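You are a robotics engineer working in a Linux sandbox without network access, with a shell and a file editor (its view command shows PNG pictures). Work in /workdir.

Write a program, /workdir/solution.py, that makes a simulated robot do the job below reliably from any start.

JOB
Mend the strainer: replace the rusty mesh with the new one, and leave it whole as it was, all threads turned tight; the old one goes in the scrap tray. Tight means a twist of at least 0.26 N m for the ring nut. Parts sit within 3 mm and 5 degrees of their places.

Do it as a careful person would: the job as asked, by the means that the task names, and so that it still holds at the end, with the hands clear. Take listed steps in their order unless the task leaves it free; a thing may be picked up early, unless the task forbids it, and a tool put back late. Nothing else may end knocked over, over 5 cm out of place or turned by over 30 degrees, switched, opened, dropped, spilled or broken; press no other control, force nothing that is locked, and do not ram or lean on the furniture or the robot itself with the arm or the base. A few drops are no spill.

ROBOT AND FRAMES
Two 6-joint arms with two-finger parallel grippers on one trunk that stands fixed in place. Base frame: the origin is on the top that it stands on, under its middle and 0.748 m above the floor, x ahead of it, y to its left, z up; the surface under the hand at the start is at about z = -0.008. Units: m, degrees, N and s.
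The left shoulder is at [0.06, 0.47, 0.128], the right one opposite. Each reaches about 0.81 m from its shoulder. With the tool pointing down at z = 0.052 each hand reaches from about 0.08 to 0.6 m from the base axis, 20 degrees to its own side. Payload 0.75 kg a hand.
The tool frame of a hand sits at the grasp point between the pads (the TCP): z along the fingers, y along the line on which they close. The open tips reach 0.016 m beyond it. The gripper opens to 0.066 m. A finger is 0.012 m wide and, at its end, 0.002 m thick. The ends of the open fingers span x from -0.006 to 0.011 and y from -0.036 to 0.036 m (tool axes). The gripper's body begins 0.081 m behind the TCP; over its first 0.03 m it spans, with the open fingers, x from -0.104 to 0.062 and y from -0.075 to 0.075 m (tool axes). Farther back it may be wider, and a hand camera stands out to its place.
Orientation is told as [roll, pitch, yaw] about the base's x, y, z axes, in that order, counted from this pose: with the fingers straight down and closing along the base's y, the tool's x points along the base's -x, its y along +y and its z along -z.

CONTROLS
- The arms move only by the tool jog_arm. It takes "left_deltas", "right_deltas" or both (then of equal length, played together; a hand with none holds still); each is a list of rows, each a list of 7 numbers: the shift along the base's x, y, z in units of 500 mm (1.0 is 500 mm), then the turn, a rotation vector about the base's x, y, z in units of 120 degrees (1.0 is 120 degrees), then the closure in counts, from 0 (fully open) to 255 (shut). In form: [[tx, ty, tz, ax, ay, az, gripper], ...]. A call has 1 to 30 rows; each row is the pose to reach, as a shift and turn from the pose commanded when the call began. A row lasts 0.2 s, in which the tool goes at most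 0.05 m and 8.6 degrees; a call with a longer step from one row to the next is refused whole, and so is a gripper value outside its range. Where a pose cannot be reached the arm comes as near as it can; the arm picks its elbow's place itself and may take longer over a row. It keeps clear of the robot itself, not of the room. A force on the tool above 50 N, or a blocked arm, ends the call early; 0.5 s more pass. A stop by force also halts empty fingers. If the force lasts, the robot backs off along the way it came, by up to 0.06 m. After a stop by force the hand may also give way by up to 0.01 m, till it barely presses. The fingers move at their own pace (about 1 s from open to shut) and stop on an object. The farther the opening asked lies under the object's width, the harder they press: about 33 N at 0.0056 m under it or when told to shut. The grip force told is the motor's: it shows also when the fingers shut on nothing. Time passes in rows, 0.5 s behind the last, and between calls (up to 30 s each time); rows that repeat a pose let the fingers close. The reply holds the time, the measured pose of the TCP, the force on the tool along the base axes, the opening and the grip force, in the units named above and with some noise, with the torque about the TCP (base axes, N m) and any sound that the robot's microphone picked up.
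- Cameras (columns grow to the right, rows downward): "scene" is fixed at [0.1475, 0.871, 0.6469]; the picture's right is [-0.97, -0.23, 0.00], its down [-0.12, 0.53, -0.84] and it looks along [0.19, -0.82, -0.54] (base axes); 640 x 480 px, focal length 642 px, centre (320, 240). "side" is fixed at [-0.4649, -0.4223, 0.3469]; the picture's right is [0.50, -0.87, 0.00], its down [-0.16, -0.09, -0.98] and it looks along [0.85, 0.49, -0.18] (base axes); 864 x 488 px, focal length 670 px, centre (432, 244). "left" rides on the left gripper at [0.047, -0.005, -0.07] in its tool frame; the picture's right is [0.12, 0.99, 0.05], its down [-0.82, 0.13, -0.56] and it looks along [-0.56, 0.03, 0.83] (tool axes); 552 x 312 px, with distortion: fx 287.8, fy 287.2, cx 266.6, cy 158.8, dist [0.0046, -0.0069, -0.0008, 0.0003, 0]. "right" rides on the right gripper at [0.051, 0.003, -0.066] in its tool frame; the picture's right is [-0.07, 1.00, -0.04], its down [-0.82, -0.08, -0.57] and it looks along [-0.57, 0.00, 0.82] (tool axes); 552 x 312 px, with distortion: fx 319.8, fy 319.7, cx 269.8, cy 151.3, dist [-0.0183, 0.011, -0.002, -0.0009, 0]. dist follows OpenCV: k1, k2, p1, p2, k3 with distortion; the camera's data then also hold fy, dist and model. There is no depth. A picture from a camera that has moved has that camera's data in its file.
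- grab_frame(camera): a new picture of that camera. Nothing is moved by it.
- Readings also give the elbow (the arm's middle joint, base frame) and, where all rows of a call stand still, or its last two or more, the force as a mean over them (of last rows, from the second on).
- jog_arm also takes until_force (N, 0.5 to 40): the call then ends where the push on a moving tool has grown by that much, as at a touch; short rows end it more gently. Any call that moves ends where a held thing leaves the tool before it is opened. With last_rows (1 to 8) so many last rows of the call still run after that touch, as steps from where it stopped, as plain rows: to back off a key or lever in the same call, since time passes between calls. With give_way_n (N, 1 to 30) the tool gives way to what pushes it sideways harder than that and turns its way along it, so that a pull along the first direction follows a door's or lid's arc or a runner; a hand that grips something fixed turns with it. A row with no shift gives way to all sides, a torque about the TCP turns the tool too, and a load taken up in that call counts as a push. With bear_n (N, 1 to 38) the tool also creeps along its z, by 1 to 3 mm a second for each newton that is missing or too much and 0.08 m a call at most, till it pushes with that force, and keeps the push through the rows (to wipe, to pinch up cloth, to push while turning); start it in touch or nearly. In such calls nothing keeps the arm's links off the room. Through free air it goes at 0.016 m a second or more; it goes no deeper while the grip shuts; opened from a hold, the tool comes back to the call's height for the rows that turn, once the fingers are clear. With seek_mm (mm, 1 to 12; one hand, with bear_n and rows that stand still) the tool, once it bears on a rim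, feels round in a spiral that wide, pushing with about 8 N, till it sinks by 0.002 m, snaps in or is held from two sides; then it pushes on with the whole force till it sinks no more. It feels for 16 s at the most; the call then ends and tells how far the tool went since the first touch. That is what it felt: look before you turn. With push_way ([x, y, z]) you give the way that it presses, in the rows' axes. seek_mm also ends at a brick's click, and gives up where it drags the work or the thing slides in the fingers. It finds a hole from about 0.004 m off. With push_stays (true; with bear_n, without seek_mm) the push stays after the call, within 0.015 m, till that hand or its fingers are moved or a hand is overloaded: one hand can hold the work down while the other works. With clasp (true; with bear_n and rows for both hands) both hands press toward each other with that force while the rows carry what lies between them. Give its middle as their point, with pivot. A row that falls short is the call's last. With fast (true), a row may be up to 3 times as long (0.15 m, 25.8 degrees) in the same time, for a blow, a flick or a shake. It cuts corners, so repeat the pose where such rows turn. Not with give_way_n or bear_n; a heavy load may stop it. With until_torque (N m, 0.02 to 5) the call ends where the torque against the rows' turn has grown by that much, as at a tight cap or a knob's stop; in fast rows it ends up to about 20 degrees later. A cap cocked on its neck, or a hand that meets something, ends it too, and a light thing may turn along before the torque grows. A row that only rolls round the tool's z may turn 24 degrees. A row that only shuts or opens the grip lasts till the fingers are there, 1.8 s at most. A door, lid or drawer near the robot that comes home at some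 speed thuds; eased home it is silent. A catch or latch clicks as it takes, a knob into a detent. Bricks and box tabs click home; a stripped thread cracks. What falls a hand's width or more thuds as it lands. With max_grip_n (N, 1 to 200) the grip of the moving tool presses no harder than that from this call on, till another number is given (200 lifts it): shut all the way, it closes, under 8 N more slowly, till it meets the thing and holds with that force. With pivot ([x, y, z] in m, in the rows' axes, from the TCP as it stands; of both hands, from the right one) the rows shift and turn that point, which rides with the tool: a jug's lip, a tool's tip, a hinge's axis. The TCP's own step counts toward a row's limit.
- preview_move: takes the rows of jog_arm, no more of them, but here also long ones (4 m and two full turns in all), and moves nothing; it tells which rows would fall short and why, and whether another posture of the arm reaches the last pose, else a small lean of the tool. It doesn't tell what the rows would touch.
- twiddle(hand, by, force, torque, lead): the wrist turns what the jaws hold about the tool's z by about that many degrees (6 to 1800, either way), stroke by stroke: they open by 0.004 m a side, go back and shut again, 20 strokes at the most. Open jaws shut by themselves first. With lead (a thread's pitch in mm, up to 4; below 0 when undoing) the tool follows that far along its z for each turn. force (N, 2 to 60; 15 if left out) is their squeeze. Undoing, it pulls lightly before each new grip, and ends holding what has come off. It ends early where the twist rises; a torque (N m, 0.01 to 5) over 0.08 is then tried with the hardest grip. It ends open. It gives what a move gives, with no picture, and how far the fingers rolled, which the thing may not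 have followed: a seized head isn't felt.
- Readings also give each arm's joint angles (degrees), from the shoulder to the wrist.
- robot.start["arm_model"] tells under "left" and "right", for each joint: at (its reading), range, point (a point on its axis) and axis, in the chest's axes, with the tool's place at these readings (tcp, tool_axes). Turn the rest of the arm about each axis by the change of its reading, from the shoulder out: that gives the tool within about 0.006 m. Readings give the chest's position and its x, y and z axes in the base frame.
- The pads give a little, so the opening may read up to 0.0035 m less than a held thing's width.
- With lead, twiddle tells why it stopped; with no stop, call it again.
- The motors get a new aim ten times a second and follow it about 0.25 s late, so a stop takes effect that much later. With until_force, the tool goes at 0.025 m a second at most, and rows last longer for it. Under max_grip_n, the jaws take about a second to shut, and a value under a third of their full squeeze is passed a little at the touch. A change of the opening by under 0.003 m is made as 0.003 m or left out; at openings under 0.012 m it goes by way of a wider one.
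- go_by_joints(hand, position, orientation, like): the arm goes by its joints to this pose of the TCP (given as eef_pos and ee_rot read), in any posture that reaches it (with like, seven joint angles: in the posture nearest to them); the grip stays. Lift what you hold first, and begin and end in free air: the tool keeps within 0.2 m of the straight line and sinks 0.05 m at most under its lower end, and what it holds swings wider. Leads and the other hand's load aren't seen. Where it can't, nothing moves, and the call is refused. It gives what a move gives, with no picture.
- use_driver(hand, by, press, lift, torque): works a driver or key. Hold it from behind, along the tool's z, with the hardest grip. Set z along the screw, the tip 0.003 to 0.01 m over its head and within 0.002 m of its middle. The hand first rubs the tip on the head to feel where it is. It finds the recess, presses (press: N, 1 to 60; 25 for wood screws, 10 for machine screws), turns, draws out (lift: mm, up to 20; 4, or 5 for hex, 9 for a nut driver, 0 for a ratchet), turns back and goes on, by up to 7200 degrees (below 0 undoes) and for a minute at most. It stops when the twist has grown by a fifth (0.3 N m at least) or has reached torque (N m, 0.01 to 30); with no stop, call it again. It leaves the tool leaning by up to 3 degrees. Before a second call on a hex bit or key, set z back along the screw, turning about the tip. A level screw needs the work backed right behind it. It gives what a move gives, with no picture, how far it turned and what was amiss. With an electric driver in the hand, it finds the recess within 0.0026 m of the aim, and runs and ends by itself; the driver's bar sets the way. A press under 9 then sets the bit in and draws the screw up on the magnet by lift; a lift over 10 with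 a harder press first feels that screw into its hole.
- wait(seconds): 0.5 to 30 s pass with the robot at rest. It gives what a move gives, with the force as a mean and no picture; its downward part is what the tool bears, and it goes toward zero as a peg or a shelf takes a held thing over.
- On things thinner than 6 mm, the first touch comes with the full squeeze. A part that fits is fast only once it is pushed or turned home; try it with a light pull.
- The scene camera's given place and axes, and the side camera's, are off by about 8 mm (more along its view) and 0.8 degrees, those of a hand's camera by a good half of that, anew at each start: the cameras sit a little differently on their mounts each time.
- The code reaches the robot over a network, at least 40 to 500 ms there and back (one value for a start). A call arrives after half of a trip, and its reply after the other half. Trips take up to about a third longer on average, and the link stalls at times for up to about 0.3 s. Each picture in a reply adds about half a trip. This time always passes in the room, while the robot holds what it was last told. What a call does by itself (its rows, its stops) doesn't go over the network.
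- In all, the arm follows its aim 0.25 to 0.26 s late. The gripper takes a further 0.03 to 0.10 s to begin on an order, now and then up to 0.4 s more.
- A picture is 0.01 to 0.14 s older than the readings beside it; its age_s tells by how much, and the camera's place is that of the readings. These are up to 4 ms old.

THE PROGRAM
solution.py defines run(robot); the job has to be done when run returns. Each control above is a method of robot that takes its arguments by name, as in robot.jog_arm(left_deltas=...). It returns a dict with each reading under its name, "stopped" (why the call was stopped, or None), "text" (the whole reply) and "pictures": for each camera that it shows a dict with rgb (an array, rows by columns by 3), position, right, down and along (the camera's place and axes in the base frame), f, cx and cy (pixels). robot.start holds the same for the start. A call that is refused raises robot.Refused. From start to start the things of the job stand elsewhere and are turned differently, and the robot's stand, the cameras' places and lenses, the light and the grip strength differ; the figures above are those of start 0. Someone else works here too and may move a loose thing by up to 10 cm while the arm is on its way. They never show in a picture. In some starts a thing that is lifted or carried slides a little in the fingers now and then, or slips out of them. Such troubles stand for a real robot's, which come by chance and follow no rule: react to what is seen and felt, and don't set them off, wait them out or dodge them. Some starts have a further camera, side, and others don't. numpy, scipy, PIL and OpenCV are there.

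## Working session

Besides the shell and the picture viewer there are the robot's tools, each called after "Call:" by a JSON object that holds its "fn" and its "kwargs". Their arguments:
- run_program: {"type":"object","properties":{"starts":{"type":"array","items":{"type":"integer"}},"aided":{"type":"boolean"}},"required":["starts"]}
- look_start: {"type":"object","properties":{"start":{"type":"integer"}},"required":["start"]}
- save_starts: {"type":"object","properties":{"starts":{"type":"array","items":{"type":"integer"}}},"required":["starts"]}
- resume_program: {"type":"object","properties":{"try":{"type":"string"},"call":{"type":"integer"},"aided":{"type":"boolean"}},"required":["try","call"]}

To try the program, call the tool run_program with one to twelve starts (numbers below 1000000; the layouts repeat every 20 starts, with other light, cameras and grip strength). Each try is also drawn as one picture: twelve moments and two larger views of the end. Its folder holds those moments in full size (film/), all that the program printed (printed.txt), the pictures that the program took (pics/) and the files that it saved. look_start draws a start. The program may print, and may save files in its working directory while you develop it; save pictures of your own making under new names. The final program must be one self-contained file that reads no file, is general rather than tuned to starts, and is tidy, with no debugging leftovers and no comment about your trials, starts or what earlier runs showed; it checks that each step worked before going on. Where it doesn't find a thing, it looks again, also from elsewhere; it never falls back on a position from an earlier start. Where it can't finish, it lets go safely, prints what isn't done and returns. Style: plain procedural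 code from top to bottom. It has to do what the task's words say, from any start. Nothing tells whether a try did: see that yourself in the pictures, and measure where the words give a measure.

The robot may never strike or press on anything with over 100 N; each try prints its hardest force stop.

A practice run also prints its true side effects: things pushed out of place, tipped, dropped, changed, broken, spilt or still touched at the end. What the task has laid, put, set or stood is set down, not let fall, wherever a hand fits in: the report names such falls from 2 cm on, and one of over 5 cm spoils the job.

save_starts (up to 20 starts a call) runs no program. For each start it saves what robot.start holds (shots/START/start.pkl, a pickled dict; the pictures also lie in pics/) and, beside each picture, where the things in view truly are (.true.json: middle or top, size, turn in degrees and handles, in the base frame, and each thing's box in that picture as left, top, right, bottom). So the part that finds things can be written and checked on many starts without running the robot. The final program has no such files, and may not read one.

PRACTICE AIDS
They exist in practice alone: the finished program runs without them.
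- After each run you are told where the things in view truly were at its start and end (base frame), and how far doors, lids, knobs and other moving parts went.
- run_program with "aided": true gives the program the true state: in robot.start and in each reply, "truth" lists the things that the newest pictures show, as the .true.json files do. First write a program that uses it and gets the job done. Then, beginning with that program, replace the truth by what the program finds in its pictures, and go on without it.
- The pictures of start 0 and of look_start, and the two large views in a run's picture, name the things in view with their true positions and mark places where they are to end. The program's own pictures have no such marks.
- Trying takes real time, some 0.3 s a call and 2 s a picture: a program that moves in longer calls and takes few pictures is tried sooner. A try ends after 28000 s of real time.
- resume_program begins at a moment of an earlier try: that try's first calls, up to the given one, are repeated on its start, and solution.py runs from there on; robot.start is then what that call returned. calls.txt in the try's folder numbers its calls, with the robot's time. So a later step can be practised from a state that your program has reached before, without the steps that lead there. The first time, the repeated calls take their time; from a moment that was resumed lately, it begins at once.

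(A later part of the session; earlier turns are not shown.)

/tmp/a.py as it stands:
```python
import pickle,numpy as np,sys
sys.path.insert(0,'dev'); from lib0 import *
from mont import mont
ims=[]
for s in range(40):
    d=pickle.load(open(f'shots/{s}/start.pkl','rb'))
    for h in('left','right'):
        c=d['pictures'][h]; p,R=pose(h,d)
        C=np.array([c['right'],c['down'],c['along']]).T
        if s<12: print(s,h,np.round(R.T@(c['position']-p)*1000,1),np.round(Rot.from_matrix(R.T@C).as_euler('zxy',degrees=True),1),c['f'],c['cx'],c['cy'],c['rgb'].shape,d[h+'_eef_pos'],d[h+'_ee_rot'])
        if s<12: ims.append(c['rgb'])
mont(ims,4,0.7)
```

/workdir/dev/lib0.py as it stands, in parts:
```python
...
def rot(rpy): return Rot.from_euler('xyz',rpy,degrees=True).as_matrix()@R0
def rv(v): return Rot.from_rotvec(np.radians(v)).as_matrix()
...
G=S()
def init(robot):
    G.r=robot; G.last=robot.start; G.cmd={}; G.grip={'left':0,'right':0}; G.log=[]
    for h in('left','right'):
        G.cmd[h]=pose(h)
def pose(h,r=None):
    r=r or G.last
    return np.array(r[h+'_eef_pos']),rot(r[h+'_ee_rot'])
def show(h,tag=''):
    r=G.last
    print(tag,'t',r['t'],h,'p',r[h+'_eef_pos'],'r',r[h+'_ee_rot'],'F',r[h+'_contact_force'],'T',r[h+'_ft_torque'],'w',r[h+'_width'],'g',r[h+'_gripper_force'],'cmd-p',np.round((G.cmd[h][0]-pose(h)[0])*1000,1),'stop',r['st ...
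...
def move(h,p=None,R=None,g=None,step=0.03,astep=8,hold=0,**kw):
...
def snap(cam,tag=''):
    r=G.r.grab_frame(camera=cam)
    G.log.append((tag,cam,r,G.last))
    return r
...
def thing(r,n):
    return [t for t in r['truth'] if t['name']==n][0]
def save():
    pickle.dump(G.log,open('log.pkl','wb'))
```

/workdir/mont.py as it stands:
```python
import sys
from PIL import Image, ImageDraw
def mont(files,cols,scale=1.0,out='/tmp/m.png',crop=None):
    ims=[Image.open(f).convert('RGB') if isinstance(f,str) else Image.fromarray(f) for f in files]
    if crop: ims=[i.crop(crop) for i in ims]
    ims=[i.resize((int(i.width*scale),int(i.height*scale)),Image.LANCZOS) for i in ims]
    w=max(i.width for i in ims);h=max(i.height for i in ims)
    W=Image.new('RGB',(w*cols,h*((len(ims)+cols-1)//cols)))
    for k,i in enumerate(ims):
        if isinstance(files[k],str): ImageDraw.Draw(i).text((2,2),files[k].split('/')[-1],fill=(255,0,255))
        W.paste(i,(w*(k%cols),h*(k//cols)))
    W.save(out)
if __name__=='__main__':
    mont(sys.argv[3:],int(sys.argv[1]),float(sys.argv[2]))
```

View /tmp/m.png

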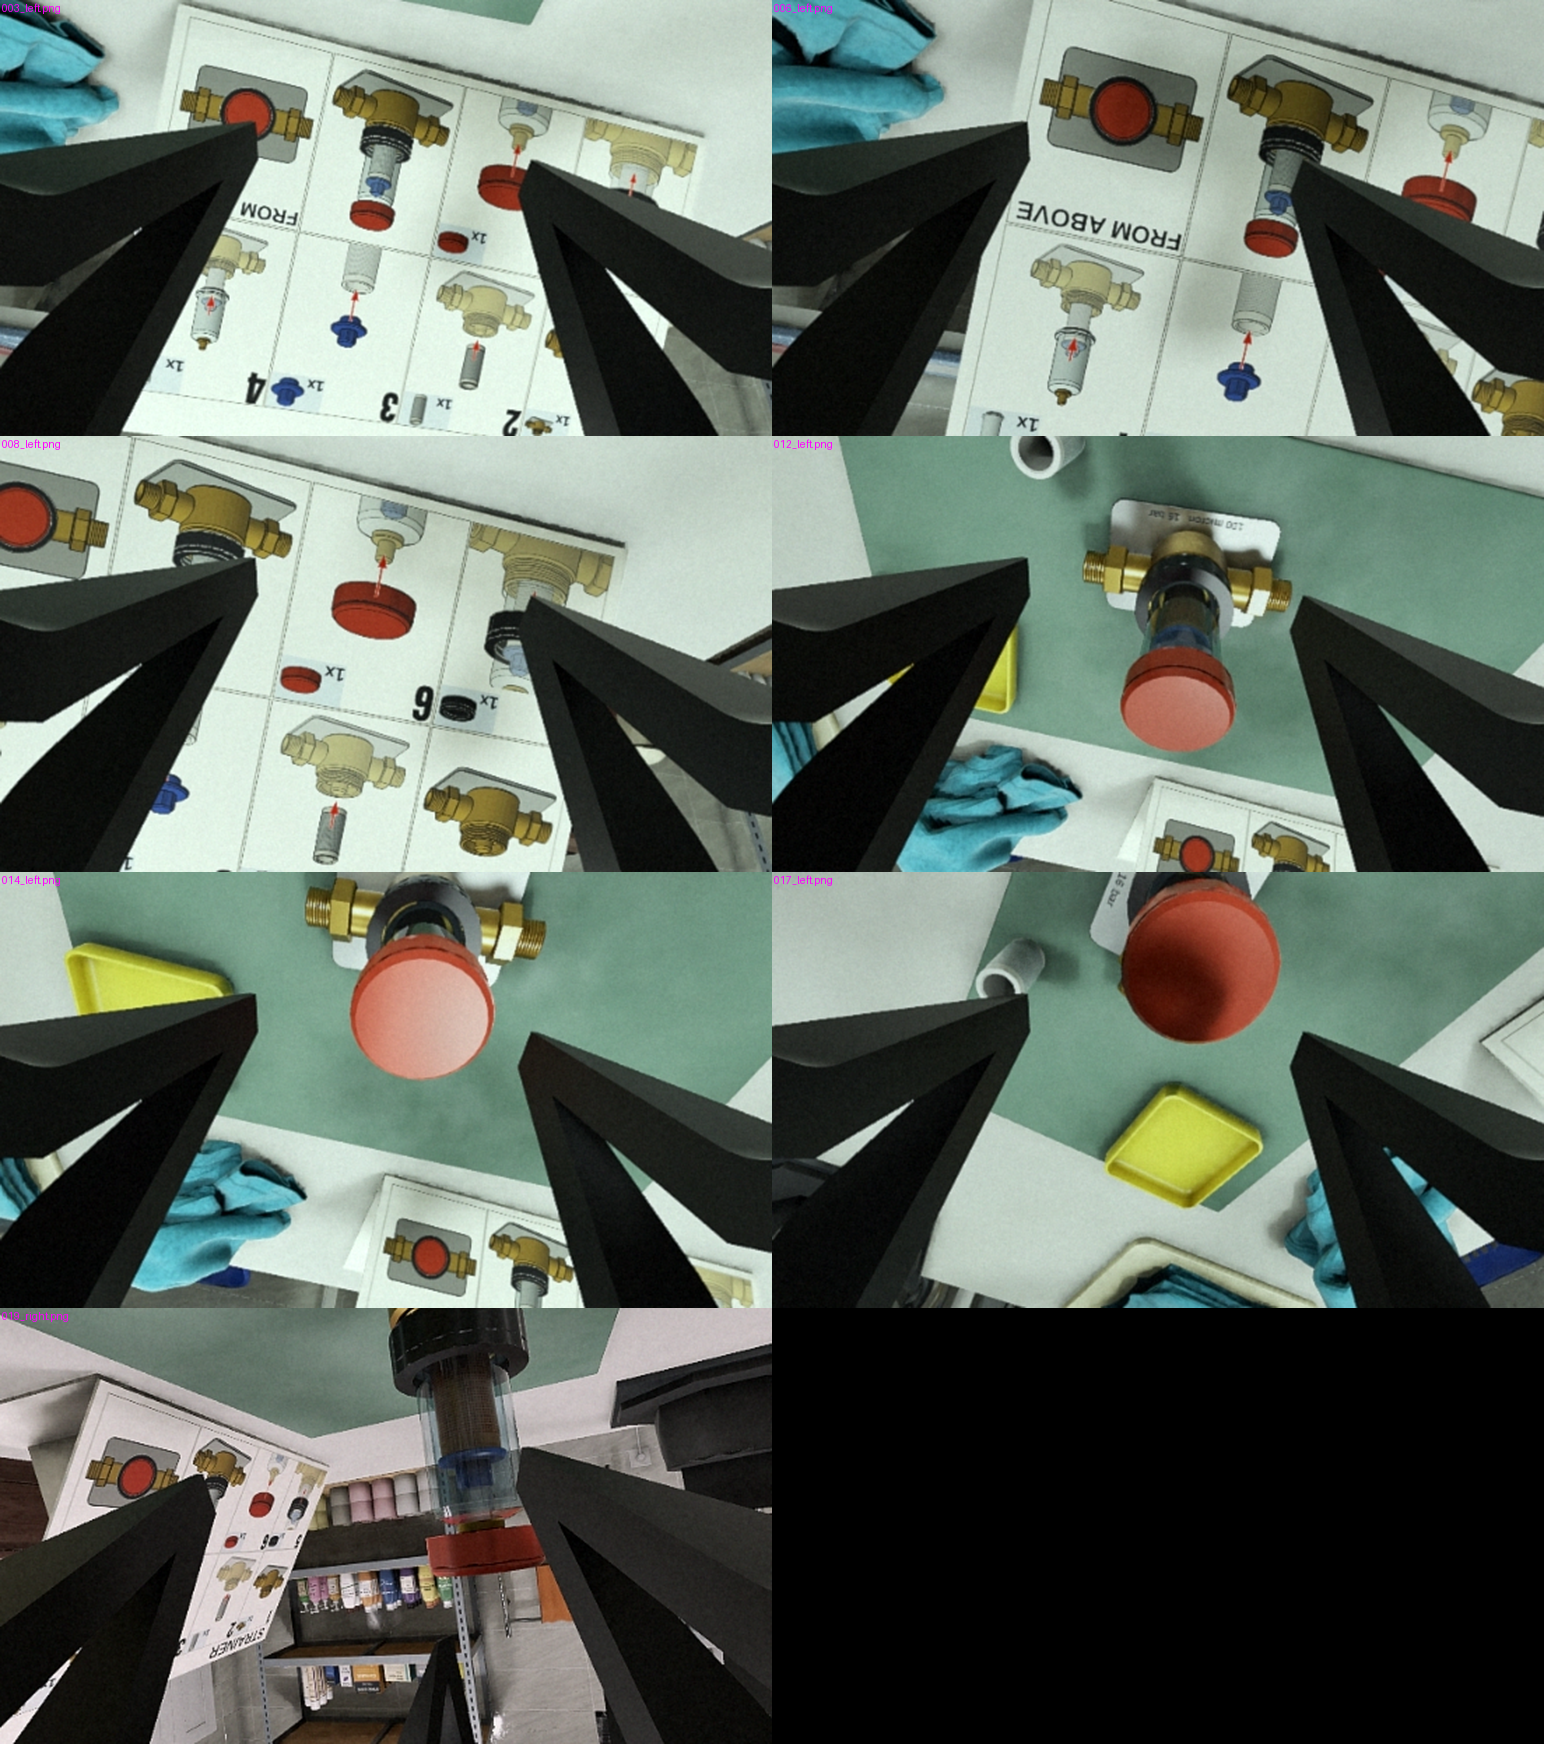

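```bash
cd /workdir; echo $PYTHONPATH; rm /tmp/m.png; cp mont.py dev/; sed -i 's/mont(ims,4,0.7)/mont(ims,4,0.55)/' /tmp/a.py; python3 /tmp/a.py
```

```text
0 left [ 47.2  -5.8 -70.2] [ 82.4  -1.4 -34.3] 287.8 266.6 158.8 (312, 552, 3) [0.2765, 0.0891, 0.2766] [0.8, 0.4, 0.0]
0 right [ 50.5   3.6 -65.7] [ 94.6   0.3 -34.8] 319.8 269.8 151.3 (312, 552, 3) [0.2741, -0.0958, 0.2772] [-0.6, 0.4, 0.0]
1 left [ 48.1  -9.  -71.4] [ 90.2   0.3 -34.3] 262.8 278.9 159.4 (312, 552, 3) [0.3138, 0.2773, 0.2863] [0.3, 0.4, -0.1]
1 right [ 52.9   7.  -67.9] [ 90.8   5.8 -30.5] 270.6 280.0 157.7 (312, 552, 3) [0.2878, -0.04, 0.2844] [-0.7, 0.4, 0.1]
2 left [ 50.9  -2.6 -67.9] [ 81.9  -2.5 -39.1] 295.7 277.8 149.0 (312, 552, 3) [0.2831, 0.0658, 0.2794] [0.7, 0.3, 0.0]
2 right [ 47.1   4.6 -68.7] [ 94.    3.9 -38.3] 309.9 282.9 146.6 (312, 552, 3) [0.294, -0.1976, 0.2797] [-0.6, 0.4, 0.1]
3 left [ 48.6  -3.3 -66.8] [ 82.8  -1.4 -33. ] 300.9 280.2 164.9 (312, 552, 3) [0.3078, 0.1766, 0.2795] [0.4, 0.2, 0.0]
3 right [ 49.4   2.  -66.1] [ 94.   -0.7 -32.5] 280.4 263.4 146.6 (312, 552, 3) [0.28, -0.0759, 0.2772] [-0.7, 0.4, 0.0]
4 left [ 50.5  -1.2 -68.1] [ 88.3   0.7 -30.6] 324.8 283.8 157.8 (312, 552, 3) [0.2829, 0.0671, 0.277] [0.7, 0.4, 0.0]
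4 right [ 51.4   2.  -65.1] [ 90.1  -0.  -39.5] 304.5 281.1 157.0 (312, 552, 3) [0.2891, -0.2054, 0.2777] [-0.5, 0.4, -0.3]
5 left [ 49.6   0.5 -69. ] [ 84.4   1.1 -35.6] 302.8 272.7 148.2 (312, 552, 3) [0.329, 0.1315, 0.277] [0.6, 0.7, 0.0]
5 right [ 47.7  -1.  -70.4] [ 97.7   1.8 -40. ] 310.8 273.1 162.3 (312, 552, 3) [0.3116, -0.1684, 0.2784] [-0.4, 0.3, 0.1]
6 left [ 55.    2.1 -70.8] [ 82.2  -3.6 -35.9] 301.7 292.5 147.4 (312, 552, 3) [0.3061, 0.1787, 0.2808] [0.5, 0.5, -0.1]
6 right [ 55.    2.  -71.2] [ 89.6  -1.7 -32.2] 308.1 292.6 162.6 (312, 552, 3) [0.2797, -0.0779, 0.2798] [-0.7, 0.4, -0.1]
7 left [ 50.6  -4.9 -66. ] [ 86.8  -3.1 -30.8] 287.8 290.3 153.4 (312, 552, 3) [0.2911, 0.2019, 0.2832] [0.5, 0.5, -0.1]
7 right [ 56.8  -1.8 -70.8] [ 96.5   5.  -30.2] 265.1 273.6 154.8 (312, 552, 3) [0.2845, -0.0581, 0.2813] [-0.8, 0.5, 0.0]
8 left [ 52.   -3.9 -68.3] [ 82.2  -5.1 -33.9] 272.1 264.4 159.7 (312, 552, 3) [0.3968, 0.4696, 0.3027] [0.1, 0.7, 0.0]
8 right [ 52.9   7.1 -68.7] [ 97.2   0.2 -36.8] 276.6 280.4 147.9 (312, 552, 3) [0.3087, -0.2832, 0.3073] [-0.4, 0.2, 0.0]
9 left [ 49.1  -7.1 -69.9] [ 91.9   0.4 -38.9] 296.6 282.7 161.1 (312, 552, 3) [0.2775, 0.0857, 0.2824] [0.6, 0.4, -0.1]
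9 right [ 43.8  -1.3 -65.5] [ 90.9  -0.7 -30.6] 298.4 271.1 163.0 (312, 552, 3) [0.3239, -0.1434, 0.2825] [-0.6, 0.4, 0.0]
10 left [ 50.1  -0.5 -71.5] [ 93.1  -1.7 -38.5] 251.2 286.6 159.1 (312, 552, 3) [0.3144, 0.165, 0.2759] [0.5, 0.3, 0.0]
10 right [ 51.3  -1.6 -66.8] [ 90.2  -0.7 -39.7] 304.0 275.9 156.8 (312, 552, 3) [0.2758, -0.0899, 0.2749] [-0.6, 0.3, 0.0]
11 left [ 46.6  -5.8 -65.8] [ 90.4   0.3 -34.4] 325.6 280.4 162.6 (312, 552, 3) [0.2886, 0.0353, 0.278] [0.8, 0.4, 0.0]
11 right [ 54.3   5.9 -69. ] [ 88.2   4.7 -30.5] 273.1 272.6 154.9 (312, 552, 3) [0.3269, -0.2615, 0.2802] [-0.4, 0.5, 0.1]
```

View /tmp/m.png

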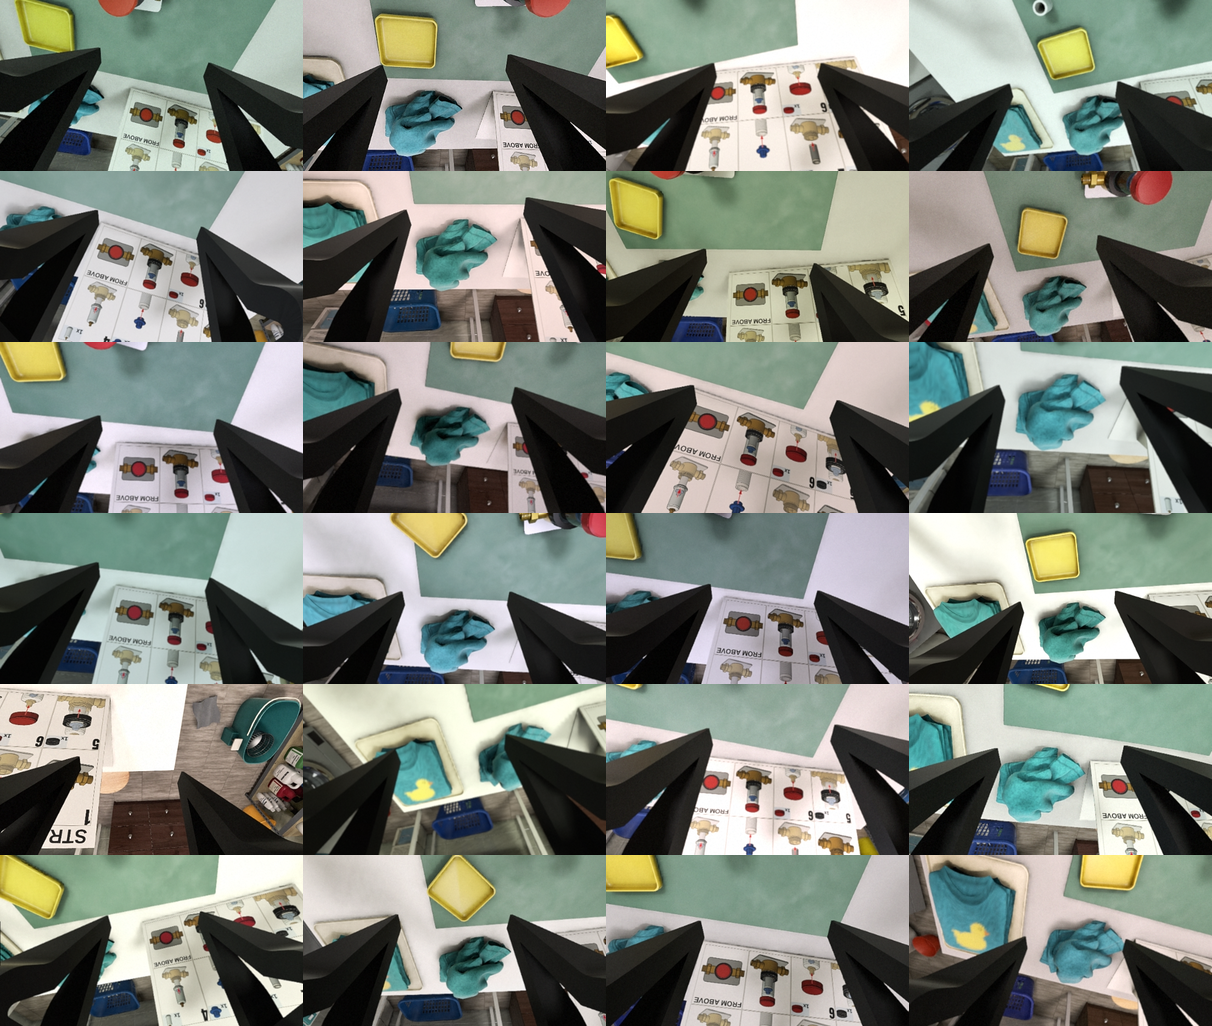

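View /tmp/m.png

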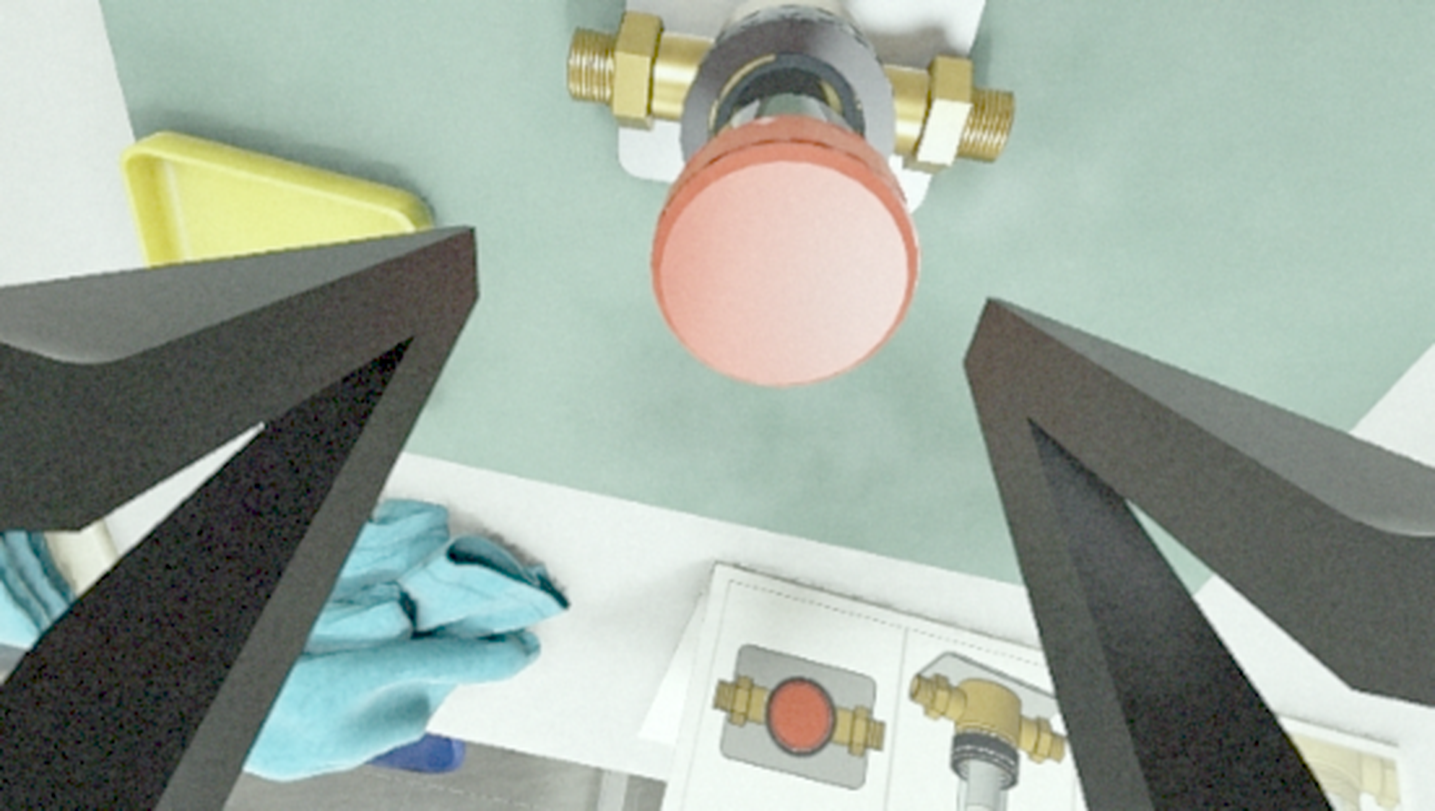

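```bash
cd /workdir; cat >> dev/lib0.py <<'E'
JI=[0,1,3,4,5,6]
class Arm:
    def __init__(s,start,h):
        m=start['arm_model'][h]; s.h=h
        s.at=np.array(m['at'])[JI]; s.pt=np.array(m['point'])[JI]+np.array(start['chest position']); s.ax=np.array(m['axis'])[JI]
        s.ax/=np.linalg.norm(s.ax,axis=1)[:,None]
        s.p=np.array(m['tcp'])+np.array(start['chest position']); s.R=Rot.from_matrix(np.array(m['tool_axes']).T).as_matrix()
    def fk(s,q,jac=False):
        R=np.eye(3); t=np.zeros(3); A=[];P=[]
        for i in range(6):
            A.append(R@s.ax[i]);P.append(R@s.pt[i]+t)
            Ri=rv(s.ax[i]*(q[i]-s.at[i])); t=t+R@(s.pt[i]-Ri@s.pt[i]); R=R@Ri
        p=R@s.p+t
        if jac: return p,R@s.R,np.array([np.r_[np.cross(a,p-c),a] for a,c in zip(A,P)]).T
        return p,R@s.R
    def ik(s,p,R,q):
        q=np.array(q,float)
        for i in range(40):
            p0,Ra,J=s.fk(q,True); e=np.r_[p-p0,Rot.from_matrix(R@Ra.T).as_rotvec()]
            if np.abs(e).max()<1e-7: break
            d=np.degrees(np.linalg.solve(J.T@J+1e-8*np.eye(6),J.T@e)); q+=d*min(1,15/np.abs(d).max())
        return q
def joints(h,r=None): return np.array((r or G.last)[h+'_joint angles'])[JI]
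E
cat > dev/e2.py <<'E'
def run(robot):
    init(robot); D=[]
    k=np.array(thing(robot.start,'drain knob')['centre'])
    move('right',[0.25,-0.3,0.2])
    move('left',[0.27,k[1]+0.15,0.25]); move('left',[0.27,k[1]+0.15,0.07],rot([0,10,0]))
    move('right',[0.25,-0.3,0.09],rot([0,15,0]))
    for h in('left','right'):
        for g in(0,60,128,200,255,0):
            move(h,g=g,hold=2); snap(h,'w'); show(h,f'g{g}')
    move('left',[0.27,k[1]+0.15,0.22],rot([0,0,0]))
    move('left',k+[-0.04,0,0.05])
    for i in range(3):
        G.last=robot.wait(seconds=0.5); r=snap('left','same'); show('left'); print(r['pictures']['left']['position'],r['pictures']['left']['along'])
    A=Arm(robot.start,'left')
    q0=A.ik(*G.cmd['left'],joints('left'))
    seq=list(np.arange(0,2.01,0.2))+list(np.arange(1.8,-2.01,-0.2))+list(np.arange(-1.8,2.01,0.2))
    for i,a in enumerate(seq):
        q=q0+a*np.array([1,1,-1,1,1,1])
        move('left',*A.fk(q))
        D.append((q,G.last))
        if i%3==0: snap('left','sweep')
    pickle.dump((robot.start,D),open('D.pkl','wb'))
    save()
E
cat dev/lib0.py dev/e2.py > solution.py
```

```text
(no output)
```

Call:
{"fn": "run_program", "kwargs": {"starts": [0], "aided": true}}

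```text
start 0: the program ran to its end; ended at 98 s after 104 calls; force stops 0; side effects: none; picture: runs/004_start0/film.png
truly, at the start (base frame, m): new mesh middle [0.179, -0.057, 0.028], turned 170.0 degrees; swirl plug middle [0.251, 0.028, 0.104], turned -91.0 degrees; strainer bowl middle [0.251, 0.028, 0.098], turned -91.0 degrees; ring nut middle [0.251, 0.028, 0.057], turned -91.0 degrees; drain knob middle [0.251, 0.028, 0.142], turned -91.0 degrees; rusty mesh middle [0.251, 0.028, 0.074], turned -91.0 degrees; scrap top [0.351, -0.157, 0.004], turned 83.0 degrees; strainer head middle [0.251, 0.028, 0.03], turned -91.0 degrees; strainer board middle [0.312, 0.033, -0.004], turned -95.0 degrees; scrap tray middle [0.351, -0.157, 0.011], turned 83.0 degrees; teal t-shirt middle [0.581, -0.168, 0.024], its own corners (two of the hem, then the upper outer ends) [[0.66, -0.171, -0.006], [0.587, -0.172, -0.006], [0.541, -0.065, -0.007], [0.628, -0.249, -0.007]], the middle of its top edge [0.499, -0.137, -0.003], 20% lying open; strainer leaflet middle [0.627, 0.222, 0.125], turned -100.0 degrees
truly, at the end (base frame, m): new mesh middle [0.179, -0.057, 0.028], turned 170.0 degrees; swirl plug middle [0.251, 0.028, 0.104], turned -91.0 degrees; strainer bowl middle [0.251, 0.028, 0.098], turned -91.0 degrees; ring nut middle [0.251, 0.028, 0.057], turned -91.0 degrees; drain knob middle [0.251, 0.028, 0.142], turned -91.0 degrees; rusty mesh middle [0.251, 0.028, 0.074], turned -91.0 degrees; scrap top [0.351, -0.157, 0.004], turned 83.0 degrees; strainer head middle [0.251, 0.028, 0.03], turned -91.0 degrees; scrap tray middle [0.351, -0.157, 0.011], turned 83.0 degrees; strainer board middle [0.312, 0.033, -0.004], turned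 -95.0 degrees; folded teal t-shirt middle [0.517, -0.446, 0.028], turned 85.0 degrees; folded teal t-shirt middle [0.516, -0.441, 0.006], turned 84.0 degrees; linen tray middle [0.517, -0.443, -0.002], turned 85.0 degrees; teal t-shirt middle [0.581, -0.168, 0.024], its own corners (two of the hem, then the upper outer ends) [[0.66, -0.171, -0.006], [0.587, -0.172, -0.006], [0.541, -0.065, -0.007], [0.628, -0.249, -0.007]], the middle of its top edge [0.499, -0.137, -0.003], 20% lying open
g0 t 9.0 left p [0.2703, 0.1805, 0.0798] r [-0.8, 9.5, 0.1] F [-0.3, -0.7, 1.8] T [0.1, 0.07, -0.01] w 0.066 g 0.2 cmd-p [-0.3 -2.5 -9.8] stop None
g60 t 10.9 left p [0.2701, 0.1807, 0.0789] r [-0.9, 9.5, 0.1] F [1.0, -0.6, 1.7] T [0.11, 0.06, -0.06] w 0.0499 g 0.1 cmd-p [-0.1 -2.7 -8.9] stop None
g128 t 12.9 left p [0.2701, 0.181, 0.0783] r [-0.8, 9.5, 0.2] F [-0.8, 0.2, 0.8] T [-0.08, -0.06, 0.04] w 0.0329 g 0.0 cmd-p [-0.1 -3.  -8.3] stop None
g200 t 15.0 left p [0.2706, 0.1814, 0.0782] r [-0.9, 9.6, 0.2] F [1.3, -1.0, 1.2] T [0.08, 0.03, 0.01] w 0.0139 g 0.0 cmd-p [-0.6 -3.4 -8.2] stop None
g255 t 17.1 left p [0.2704, 0.1813, 0.0782] r [-0.9, 9.6, 0.2] F [0.5, -0.4, 0.4] T [0.07, 0.05, -0.03] w 0.0 g 26.4 cmd-p [-0.4 -3.3 -8.2] stop None
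g0 t 19.6 left p [0.2704, 0.1817, 0.0773] r [-0.9, 9.6, 0.1] F [1.1, -0.6, 1.0] T [0.06, 0.04, -0.01] w 0.066 g 0.0 cmd-p [-0.4 -3.7 -7.3] stop None
g0 t 21.4 right p [0.2506, -0.3029, 0.1012] r [0.8, 14.4, -0.2] F [0.0, 0.8, 2.3] T [-0.09, 0.07, 0.02] w 0.066 g 0.1 cmd-p [ -0.6   2.9 -11.2] stop None
g60 t 23.5 right p [0.2504, -0.3029, 0.1007] r [1.1, 14.5, 0.0] F [0.0, 0.1, 2.0] T [0.01, 0.09, -0.04] w 0.0499 g 0.1 cmd-p [ -0.4   2.9 -10.7] stop None
g128 t 25.4 right p [0.2504, -0.3029, 0.1007] r [1.1, 14.5, 0.0] F [-0.6, 1.1, 1.2] T [-0.02, 0.01, 0.01] w 0.0329 g 0.0 cmd-p [ -0.4   2.9 -10.7] stop None
g200 t 27.4 right p [0.2504, -0.3029, 0.1007] r [1.1, 14.5, 0.0] F [0.5, 0.5, 1.7] T [0.04, 0.0, 0.0] w 0.0139 g 0.0 cmd-p [ -0.4   2.9 -10.7] stop None
g255 t 29.4 right p [0.2504, -0.3029, 0.1007] r [1.1, 14.5, 0.0] F [-0.9, -0.2, 1.7] T [0.01, 0.01, -0.02] w 0.0 g 25.3 cmd-p [ -0.4   2.9 -10.7] stop None
g0 t 31.9 right p [0.2504, -0.3029, 0.1007] r [1.1, 14.5, 0.0] F [1.1, -0.3, 2.0] T [0.01, 0.0, 0.01] w 0.066 g 0.0 cmd-p [ -0.4   2.9 -10.7] stop None
 t 37.3 left p [0.2102, 0.031, 0.1937] r [-0.3, -0.3, -0.2] F [-1.7, 5.9, -1.8] T [-0.12, 0.02, 0.04] w 0.066 g 0.0 cmd-p [ 0.8 -3.  -1.7] stop None
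[0.163  0.0255 0.2641] [ 0.5668  0.0193 -0.8237]
 t 38.9 left p [0.2102, 0.031, 0.1937] r [-0.3, -0.3, -0.2] F [-2.5, 5.9, -2.0] T [-0.11, -0.01, -0.01] w 0.066 g 0.1 cmd-p [ 0.8 -3.  -1.7] stop None
[0.163  0.0255 0.2641] [ 0.5668  0.0193 -0.8237]
 t 40.6 left p [0.2102, 0.031, 0.1937] r [-0.3, -0.3, -0.2] F [-2.2, 5.2, -2.1] T [-0.14, -0.02, -0.01] w 0.066 g 0.0 cmd-p [ 0.8 -3.  -1.7] stop None
[0.163  0.0255 0.2641] [ 0.5668  0.0192 -0.8237]
```

```bash
cd /workdir; cat > /tmp/a.py <<'E'
import pickle,numpy as np,sys
sys.path.insert(0,'dev'); from lib0 import *
np.set_printoptions(suppress=True,linewidth=200,precision=2)
st,D=pickle.load(open('runs/004_start0/D.pkl','rb'))
A=Arm(st,'left')
for q,r in D:
    qm=joints('left',r); p,R=pose('left',r); qi=A.ik(p,R,qm); _,_,J=A.fk(qm,True)
    tau=J.T@np.r_[r['left_contact_force'],r['left_ft_torque']]
    print(q-D[0][0], qm-q, qi-qm, tau)
L=pickle.load(open('runs/004_start0/log.pkl','rb'))
for tag,h,r,last in L:
    c=r['pictures'][h]; p,R=pose(h,last)
    C=np.array([c['right'],c['down'],c['along']]).T
    print(tag,h,np.round(R.T@(c['position']-p)*1000,1),np.round(Rot.from_matrix(R.T@C).as_euler('zxy',degrees=True),2))
E
python3 /tmp/a.py
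```

```text
[0. 0. 0. 0. 0. 0.] [ 0.07 -0.89  1.04 -0.15 -0.57 -0.18] [-0.02 -0.1   0.17 -0.04 -0.04  0.03] [-0.4   0.88  1.65 -0.21  0.81 -0.01]
[ 0.2  0.2 -0.2  0.2  0.2  0.2] [ 0.17 -0.99  1.14 -0.35 -0.47  0.02] [-0.01  0.    0.07 -0.04 -0.02  0.04] [ 0.01  0.45  1.56 -0.02  1.   -0.04]
[ 0.4  0.4 -0.4  0.4  0.4  0.4] [ 0.17 -1.09  1.24 -0.55 -0.47  0.02] [-0.02 -0.01  0.02  0.02 -0.03 -0.07] [-0.12  0.06  0.97 -0.08  0.76  0.03]
[ 0.6  0.6 -0.6  0.6  0.6  0.6] [ 0.17 -1.29  1.44 -0.35 -0.67 -0.08] [-0.08 -0.04  0.1   0.03 -0.05 -0.02] [-0.1   0.29  0.87 -0.07  0.59  0.01]
[ 0.8  0.8 -0.8  0.8  0.8  0.8] [ 0.27 -0.99  1.54 -0.55 -0.77  0.12] [ 0.04 -0.06 -0.02  0.   -0.   -0.01] [-0.34  0.28  1.82 -0.16  1.32 -0.04]
[ 1.  1. -1.  1.  1.  1.] [ 0.17 -1.19  1.64 -0.35 -0.97 -0.08] [-0.01 -0.01 -0.    0.01  0.06  0.05] [-0.17  0.26  1.23 -0.09  0.84 -0.03]
[ 1.2  1.2 -1.2  1.2  1.2  1.2] [ 0.07 -1.09  1.34 -0.55 -0.47 -0.18] [ 0.02 -0.   -0.01  0.08  0.   -0.01] [-0.15  0.52  1.68 -0.09  1.09  0.03]
[ 1.4  1.4 -1.4  1.4  1.4  1.4] [ 0.27 -1.09  1.34 -0.45 -0.67 -0.08] [ 0.    0.02 -0.05 -0.02  0.06  0.08] [ 0.    0.83  1.91 -0.03  1.11  0.02]
[ 1.6  1.6 -1.6  1.6  1.6  1.6] [ 0.07 -1.29  1.44 -0.45 -0.77 -0.28] [-0.02  0.03 -0.01  0.   -0.01  0.06] [0.02 0.31 1.08 0.01 0.74 0.03]
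[ 1.8  1.8 -1.8  1.8  1.8  1.8] [ 0.07 -1.19  1.54 -0.65 -0.67 -0.28] [-0.02 -0.02  0.02 -0.02 -0.09 -0.04] [-0.08  0.76  1.65 -0.05  0.9  -0.01]
[ 2.  2. -2.  2.  2.  2.] [-0.03 -1.29  1.74 -0.45 -0.87  0.02] [-0.02  0.04 -0.13  0.04  0.13 -0.04] [ 0.08  0.54  1.54  0.01  0.96 -0.02]
[ 1.8  1.8 -1.8  1.8  1.8  1.8] [ 0.17 -0.89  1.34 -0.25 -0.57  0.22] [-0.04  0.03  0.01  0.01 -0.   -0.06] [ 0.33 -0.32 -0.1   0.15  0.14  0.01]
[ 1.6  1.6 -1.6  1.6  1.6  1.6] [ 0.27 -0.69  1.14 -0.05 -0.57  0.42] [-0.01  0.02  0.01  0.07  0.02 -0.02] [-0.04  0.15  0.38 -0.03  0.24  0.02]
[ 1.4  1.4 -1.4  1.4  1.4  1.4] [ 0.37 -0.49  0.94 -0.05 -0.57  0.62] [ 0.02 -0.    0.07  0.01 -0.   -0.  ] [-0.08 -0.37 -0.91  0.04 -0.51  0.02]
[ 1.2  1.2 -1.2  1.2  1.2  1.2] [ 0.27 -0.29  0.74  0.15 -0.37  0.52] [ 0.01  0.01  0.07  0.   -0.01 -0.01] [ 0.03  0.18 -0.14  0.05 -0.2   0.03]
[ 1.  1. -1.  1.  1.  1.] [ 0.27 -0.09  0.54  0.15 -0.17  0.52] [ 0.06 -0.01  0.08 -0.02  0.04  0.03] [ 0.2  -0.27 -0.56  0.12 -0.27  0.02]
[ 0.8  0.8 -0.8  0.8  0.8  0.8] [ 0.27  0.21  0.94  0.15 -0.57  0.42] [-0.05 -0.11  0.03  0.01 -0.06  0.01] [-0.07 -0.05 -1.09  0.01 -0.83  0.03]
[ 0.6  0.6 -0.6  0.6  0.6  0.6] [ 0.27  0.41  0.74 -0.35 -0.47  0.22] [-0.03 -0.09  0.05 -0.03 -0.02 -0.08] [-0.01  0.28 -0.45  0.05 -0.51  0.03]
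[ 0.4  0.4 -0.4  0.4  0.4  0.4] [ 0.27  0.61  0.54 -0.15 -0.27  0.32] [-0.   -0.04 -0.05 -0.03  0.03  0.05] [ 0.1   0.07 -0.5   0.05 -0.48  0.01]
[ 0.2  0.2 -0.2  0.2  0.2  0.2] [ 0.07  0.81  0.24  0.05 -0.07  0.22] [ 0.07 -0.09  0.14 -0.03  0.    0.02] [ 0.53 -0.07 -0.49  0.26 -0.37  0.02]
[0. 0. 0. 0. 0. 0.] [ 0.17  1.01  0.14  0.15 -0.17  0.32] [-0.05 -0.05  0.07  0.03  0.01  0.  ] [ 0.03  0.02 -1.54  0.03 -1.25 -0.03]
[-0.2 -0.2  0.2 -0.2 -0.2 -0.2] [ 0.27  1.11  0.24 -0.25 -0.17  0.42] [ 0.01  0.03 -0.01 -0.    0.01  0.06] [ 0.46  0.11 -1.46  0.26 -1.23  0.03]
[-0.4 -0.4  0.4 -0.4 -0.4 -0.4] [ 0.27  1.31  0.14 -0.05 -0.07  0.52] [-0.01 -0.08  0.03 -0.    0.06  0.04] [ 0.36 -0.47 -1.33  0.19 -0.85  0.02]
[-0.6 -0.6  0.6 -0.6 -0.6 -0.6] [ 0.17  1.51 -0.06  0.15  0.13  0.42] [ 0.01 -0.06 -0.01 -0.01  0.09 -0.04] [-0.4   0.2  -1.1  -0.13 -1.04  0.03]
[-0.8 -0.8  0.8 -0.8 -0.8 -0.8] [ 0.27  1.01  0.54 -0.15 -0.37  0.02] [-0.04 -0.05  0.1   0.05 -0.01  0.01] [-0.11 -0.09 -1.74 -0.06 -1.35 -0.  ]
[-1. -1.  1. -1. -1. -1.] [ 0.17  1.21  0.34  0.05 -0.17 -0.08] [-0.02  0.01 -0.05  0.05  0.08  0.04] [-0.06  0.36 -1.09 -0.02 -1.09 -0.01]
[-1.2 -1.2  1.2 -1.2 -1.2 -1.2] [ 0.27  0.91  0.44 -0.15 -0.37  0.02] [-0.02  0.01  0.05 -0.07 -0.04  0.03] [-0.22 -0.02 -1.52 -0.05 -1.2   0.01]
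[-1.4 -1.4  1.4 -1.4 -1.4 -1.4] [ 0.17  1.11  0.24 -0.05 -0.17  0.12] [ 0.04  0.02 -0.01  0.03  0.   -0.  ] [ 0.15 -0.48 -1.7   0.11 -1.14  0.01]
[-1.6 -1.6  1.6 -1.6 -1.6 -1.6] [ 0.07  1.21  0.24  0.15 -0.07  0.02] [-0.07 -0.11  0.02  0.06  0.   -0.12] [-0.   -0.32 -1.38  0.03 -0.99 -0.01]
[-1.8 -1.8  1.8 -1.8 -1.8 -1.8] [ 0.17  1.11  0.34 -0.15 -0.07  0.22] [ 0.07 -0.09  0.11 -0.03 -0.02 -0.06] [-0.3  -0.65 -1.9  -0.12 -1.18  0.01]
[-2. -2.  2. -2. -2. -2.] [0.17 1.31 0.14 0.05 0.13 0.22] [ 0.01 -0.05  0.06 -0.03 -0.02 -0.03] [ 0.31  0.3  -0.92  0.15 -0.95  0.04]
[-1.8 -1.8  1.8 -1.8 -1.8 -1.8] [-0.03  1.11  0.44 -0.15 -0.07 -0.08] [ 0.02 -0.06 -0.03 -0.03 -0.03  0.08] [ 0.35  0.14 -0.58  0.21 -0.6   0.  ]
[-1.6 -1.6  1.6 -1.6 -1.6 -1.6] [ 0.17  0.81  0.64 -0.35 -0.27  0.12] [ 0.01  0.03  0.   -0.03 -0.04 -0.02] [-0.12 -0.4  -1.35 -0.05 -0.87  0.02]
[-1.4 -1.4  1.4 -1.4 -1.4 -1.4] [-0.03  0.61  0.84 -0.35 -0.47 -0.08] [ 0.03 -0.01  0.05 -0.01 -0.07 -0.01] [-0.22  0.1  -0.87 -0.14 -0.75 -0.  ]
[-1.2 -1.2  1.2 -1.2 -1.2 -1.2] [ 0.07  0.41  1.04 -0.45 -0.47 -0.08] [ 0.   -0.    0.05 -0.09 -0.05  0.06] [ 0.28  0.39 -0.02  0.09 -0.32 -0.01]
[-1. -1.  1. -1. -1. -1.] [ 0.17  0.21  1.24 -0.65 -0.67  0.02] [-0.   -0.01  0.    0.    0.05 -0.04] [-0.02  0.07 -0.22 -0.03 -0.22 -0.04]
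[-0.8 -0.8  0.8 -0.8 -0.8 -0.8] [-0.03  0.01  1.44 -0.25 -0.77 -0.18] [ 0.    0.02  0.    0.    0.03 -0.04] [-0.25  0.55  0.35 -0.16 -0.07 -0.02]
[-0.6 -0.6  0.6 -0.6 -0.6 -0.6] [ 0.17 -0.19  1.64 -0.45 -0.97 -0.08] [-0.03  0.    0.03  0.    0.02 -0.08] [-0.37  0.25  0.37 -0.21  0.16  0.02]
[-0.4 -0.4  0.4 -0.4 -0.4 -0.4] [ 0.27 -0.39  1.24 -0.65 -0.57 -0.08] [ 0.01  0.01 -0.02  0.    0.08 -0.05] [-0.19  0.66  1.32 -0.09  0.71  0.  ]
[-0.2 -0.2  0.2 -0.2 -0.2 -0.2] [ 0.07 -0.59  1.44 -0.25 -0.67  0.12] [ 0.04 -0.06  0.05 -0.06 -0.05 -0.01] [ 0.14  0.85  1.61  0.09  0.81 -0.01]
[ 0.  0.  0. -0.  0.  0.] [ 0.17 -0.79  1.64 -0.45 -0.87  0.12] [ 0.02 -0.04  0.05 -0.06 -0.06 -0.03] [ 0.13  0.52  0.83  0.03  0.42 -0.02]
[ 0.2  0.2 -0.2  0.2  0.2  0.2] [ 0.07 -0.89  1.04 -0.35 -0.37  0.02] [ 0.01 -0.05 -0.02  0.05  0.05 -0.04] [-0.05  0.6   1.63 -0.08  0.97 -0.02]
[ 0.4  0.4 -0.4  0.4  0.4  0.4] [ 0.07 -1.09  1.24 -0.45 -0.57  0.02] [ 0.03 -0.04 -0.07 -0.05  0.09 -0.01] [ 0.08 -0.34  0.34 -0.03  0.54  0.01]
[ 0.6  0.6 -0.6  0.6  0.6  0.6] [ 0.07 -0.89  1.04 -0.35 -0.37 -0.08] [-0.   -0.03  0.03  0.06 -0.08  0.06] [ 0.02  0.45  1.66 -0.01  1.1   0.  ]
[ 0.8  0.8 -0.8  0.8  0.8  0.8] [ 0.07 -1.09  1.14 -0.45 -0.57 -0.08] [ 0.04  0.08 -0.03  0.03  0.1   0.  ] [-0.44 -0.02  0.61 -0.22  0.54  0.  ]
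[ 1.  1. -1.  1.  1.  1.] [-0.03 -0.69  0.94 -0.25 -0.37 -0.18] [ 0.03 -0.02 -0.08  0.01  0.09 -0.  ] [ 0.41  0.52  1.57  0.12  0.98 -0.  ]
[ 1.2  1.2 -1.2  1.2  1.2  1.2] [-0.13 -0.89  1.14 -0.45 -0.57 -0.28] [ 0.03 -0.06  0.03  0.01  0.03  0.01] [ 0.38  0.77  1.79  0.15  1.05 -0.  ]
[ 1.4  1.4 -1.4  1.4  1.4  1.4] [ 0.07 -1.09  1.34 -0.65 -0.77 -0.18] [ 0.01 -0.07  0.07  0.02 -0.02 -0.02] [-0.26 -0.17  0.65 -0.17  0.64 -0.01]
[ 1.6  1.6 -1.6  1.6  1.6  1.6] [-0.03 -0.89  1.14 -0.35 -0.47 -0.28] [ 0.04 -0.08  0.01  0.    0.02  0.02] [ 0.11  0.62  1.46 -0.02  0.83 -0.  ]
[ 1.8  1.8 -1.8  1.8  1.8  1.8] [ 0.07 -0.89  1.04 -0.55 -0.57 -0.28] [-0.04 -0.1   0.16  0.01 -0.11  0.04] [-0.13  0.95  1.86 -0.11  1.03  0.  ]
[ 2.  2. -2.  2.  2.  2.] [-0.03 -0.79  0.94 -0.35 -0.37 -0.28] [ 0.01 -0.09  0.06 -0.    0.01 -0.1 ] [-0.21  0.48  1.5  -0.14  0.94  0.01]
w left [ 47.   -5.7 -70.5] [ 82.3   -1.43 -34.31]
w left [ 47.5  -5.7 -70.3] [ 82.32  -1.44 -34.3 ]
w left [ 47.   -6.  -70.2] [ 82.36  -1.4  -34.24]
w left [ 46.9  -5.8 -70.2] [ 82.39  -1.44 -34.29]
w left [ 46.8  -5.8 -70.3] [ 82.35  -1.42 -34.24]
w left [ 47.   -5.9 -70.6] [ 82.29  -1.45 -34.31]
w right [ 50.3   3.5 -65.7] [ 94.64   0.33 -34.84]
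w right [ 50.1   3.4 -66. ] [ 94.63   0.35 -34.81]
w right [ 50.1   3.4 -66. ] [ 94.63   0.35 -34.81]
w right [ 50.1   3.4 -66. ] [ 94.63   0.35 -34.81]
w right [ 50.1   3.4 -66. ] [ 94.63   0.35 -34.81]
w right [ 50.1   3.4 -66. ] [ 94.63   0.35 -34.81]
same left [ 46.8  -6.  -70.6] [ 82.31  -1.47 -34.24]
same left [ 46.8  -6.  -70.6] [ 82.31  -1.47 -34.24]
same left [ 46.8  -6.  -70.6] [ 82.31  -1.46 -34.24]
sweep left [ 46.8  -6.  -70.6] [ 82.31  -1.46 -34.24]
sweep left [ 47.2  -6.2 -70.6] [ 82.29  -1.46 -34.29]
sweep left [ 47.3  -5.8 -70.4] [ 82.34  -1.43 -34.32]
sweep left [ 47.2  -5.9 -70.6] [ 82.32  -1.44 -34.23]
sweep left [ 47.2  -5.7 -70.4] [ 82.31  -1.48 -34.3 ]
sweep left [ 46.3  -5.8 -70.4] [ 82.32  -1.43 -34.29]
sweep left [ 47.   -5.6 -70.3] [ 82.36  -1.4  -34.22]
sweep left [ 47.1  -5.9 -70.3] [ 82.34  -1.4  -34.28]
sweep left [ 47.1  -5.9 -70.4] [ 82.36  -1.42 -34.29]
sweep left [ 46.9  -5.9 -70.4] [ 82.28  -1.44 -34.29]
sweep left [ 47.   -5.7 -70.5] [ 82.3   -1.43 -34.22]
sweep left [ 47.1  -6.  -70.2] [ 82.33  -1.47 -34.27]
sweep left [ 47.2  -5.8 -70.4] [ 82.26  -1.41 -34.28]
sweep left [ 47.1  -6.  -70.3] [ 82.33  -1.43 -34.27]
sweep left [ 47.1  -5.9 -70.1] [ 82.31  -1.39 -34.23]
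sweep left [ 47.2  -6.  -70.3] [ 82.29  -1.42 -34.25]
sweep left [ 47.   -6.1 -69.7] [ 82.38  -1.44 -34.29]
```

```bash
cd /workdir; cat > dev/vis0.py <<'E'
from scipy.optimize import least_squares
def camR(c): return Rot.from_matrix(np.array([c['right'],c['down'],c['along']]).T).as_matrix()
def proj(c,X):
    X=np.asarray(X,float); x=X[...,0]/X[...,2]; y=X[...,1]/X[...,2]
    if 'dist' in c:
        k1,k2,p1,p2,k3=c['dist']; r2=np.minimum(x*x+y*y,2.5); d=1+k1*r2+k2*r2**2+k3*r2**3
        x,y=x*d+2*p1*x*y+p2*(r2+2*x*x),y*d+p1*(r2+2*y*y)+2*p2*x*y
    return np.stack([c['f']*x+c['cx']-.5,c.get('fy',c['f'])*y+c['cy']-.5],-1)
def rays(c,uv):
    uv=np.asarray(uv,float).reshape(-1,1,2)+.5
    K=np.array([[c['f'],0,c['cx']],[0,c.get('fy',c['f']),c['cy']],[0,0,1]])
    xy=cv2.undistortPoints(uv,K,np.array(c.get('dist',np.zeros(5)),float)).reshape(-1,2)
    return np.c_[xy,np.ones(len(xy))]
def profiles(img,uv,n,rng,step=0.5):
    t=np.arange(-rng-1,rng+1+1e-6,step)
    P=(uv[:,None]+t[None,:,None]*n[:,None]).astype(np.float32)
    v=cv2.remap(img,P[...,0],P[...,1],cv2.INTER_LINEAR,borderMode=cv2.BORDER_REPLICATE)
    k=int(round(1/step))
    return t[k:-k],(v[:,2*k:]-v[:,:-2*k])/2
def peak(t,g):
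    i=np.clip(g.argmax(1),1,len(t)-2); r=np.arange(len(g))
    a,b,c=g[r,i-1],g[r,i],g[r,i+1]
    d=np.clip(0.5*(a-c)/np.minimum(a-2*b+c,-1e-6),-1,1)
    return t[i]+d*(t[1]-t[0]),np.where((b>=a)&(b>=c),b,0)
E
cat > /tmp/f.py <<'E'
import pickle,numpy as np,sys
exec(open('dev/lib0.py').read()); exec(open('dev/vis0.py').read())
from mont import mont
from scipy.sparse import lil_matrix
np.set_printoptions(suppress=True,linewidth=200,precision=2)
L=pickle.load(open('runs/004_start0/log.pkl','rb'))
V=[]
def add(c,r,h,key):
    p,R=pose(h,r); V.append(dict(c=c,Rc=R.T@camR(c),t=R.T@(c['position']-p)*1000,w=r[h+'_width']*1000,key=key,g=cv2.GaussianBlur(c['rgb'].astype(np.float32).mean(2),(0,0),0.7)))
for tag,h,r,last in L:
    if tag=='w' and last[h+'_width']>0.005: add(r['pictures'][h],last,h,(0,h))
for s in range(1,40):
    d=pickle.load(open(f'shots/{s}/start.pkl','rb'))
    for h in('left','right'): add(d['pictures'][h],d,h,(s,h))
keys=sorted(set(v['key'] for v in V))
for k in keys:
    vs=[v for v in V if v['key']==k]; t=np.mean([v['t'] for v in vs],0)
    for v in vs: v['t']=t; v['Rc']=vs[0]['Rc']
v=V[0]
for uv,y in [((474,227),-33),((479,296),-33),((989,297),33),((963,362),33),((250,760),-33),((1080,740),33),((0,345),-33),((412,337),-33),((1029,417),33)]:
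    d=v['Rc']@rays(v['c'],np.array(uv)/2.6-.5)[0]; print(uv,v['t']+d*(y-v['t'][1])/d[1])
pickle.dump((V,keys),open('/tmp/V.pkl','wb'))
mont([v['c']['rgb'] for v in V[:10] if v['w']<60],3,0.8)
E
rm -f /tmp/m.png; python3 /tmp/f.py
```

```text
(474, 227) [ 10.93 -33.    16.09]
(479, 296) [  1.23 -33.    16.95]
(989, 297) [ 9.01 33.   21.38]
(963, 362) [-1.14 33.   21.67]
(250, 760) [ -8.23 -33.   -41.47]
(1080, 740) [ -8.79  33.   -30.72]
(0, 345) [ 28.94 -33.   -45.64]
(412, 337) [  7.35 -33.    -5.44]
(1029, 417) [ 4.76 33.   -0.36]
```

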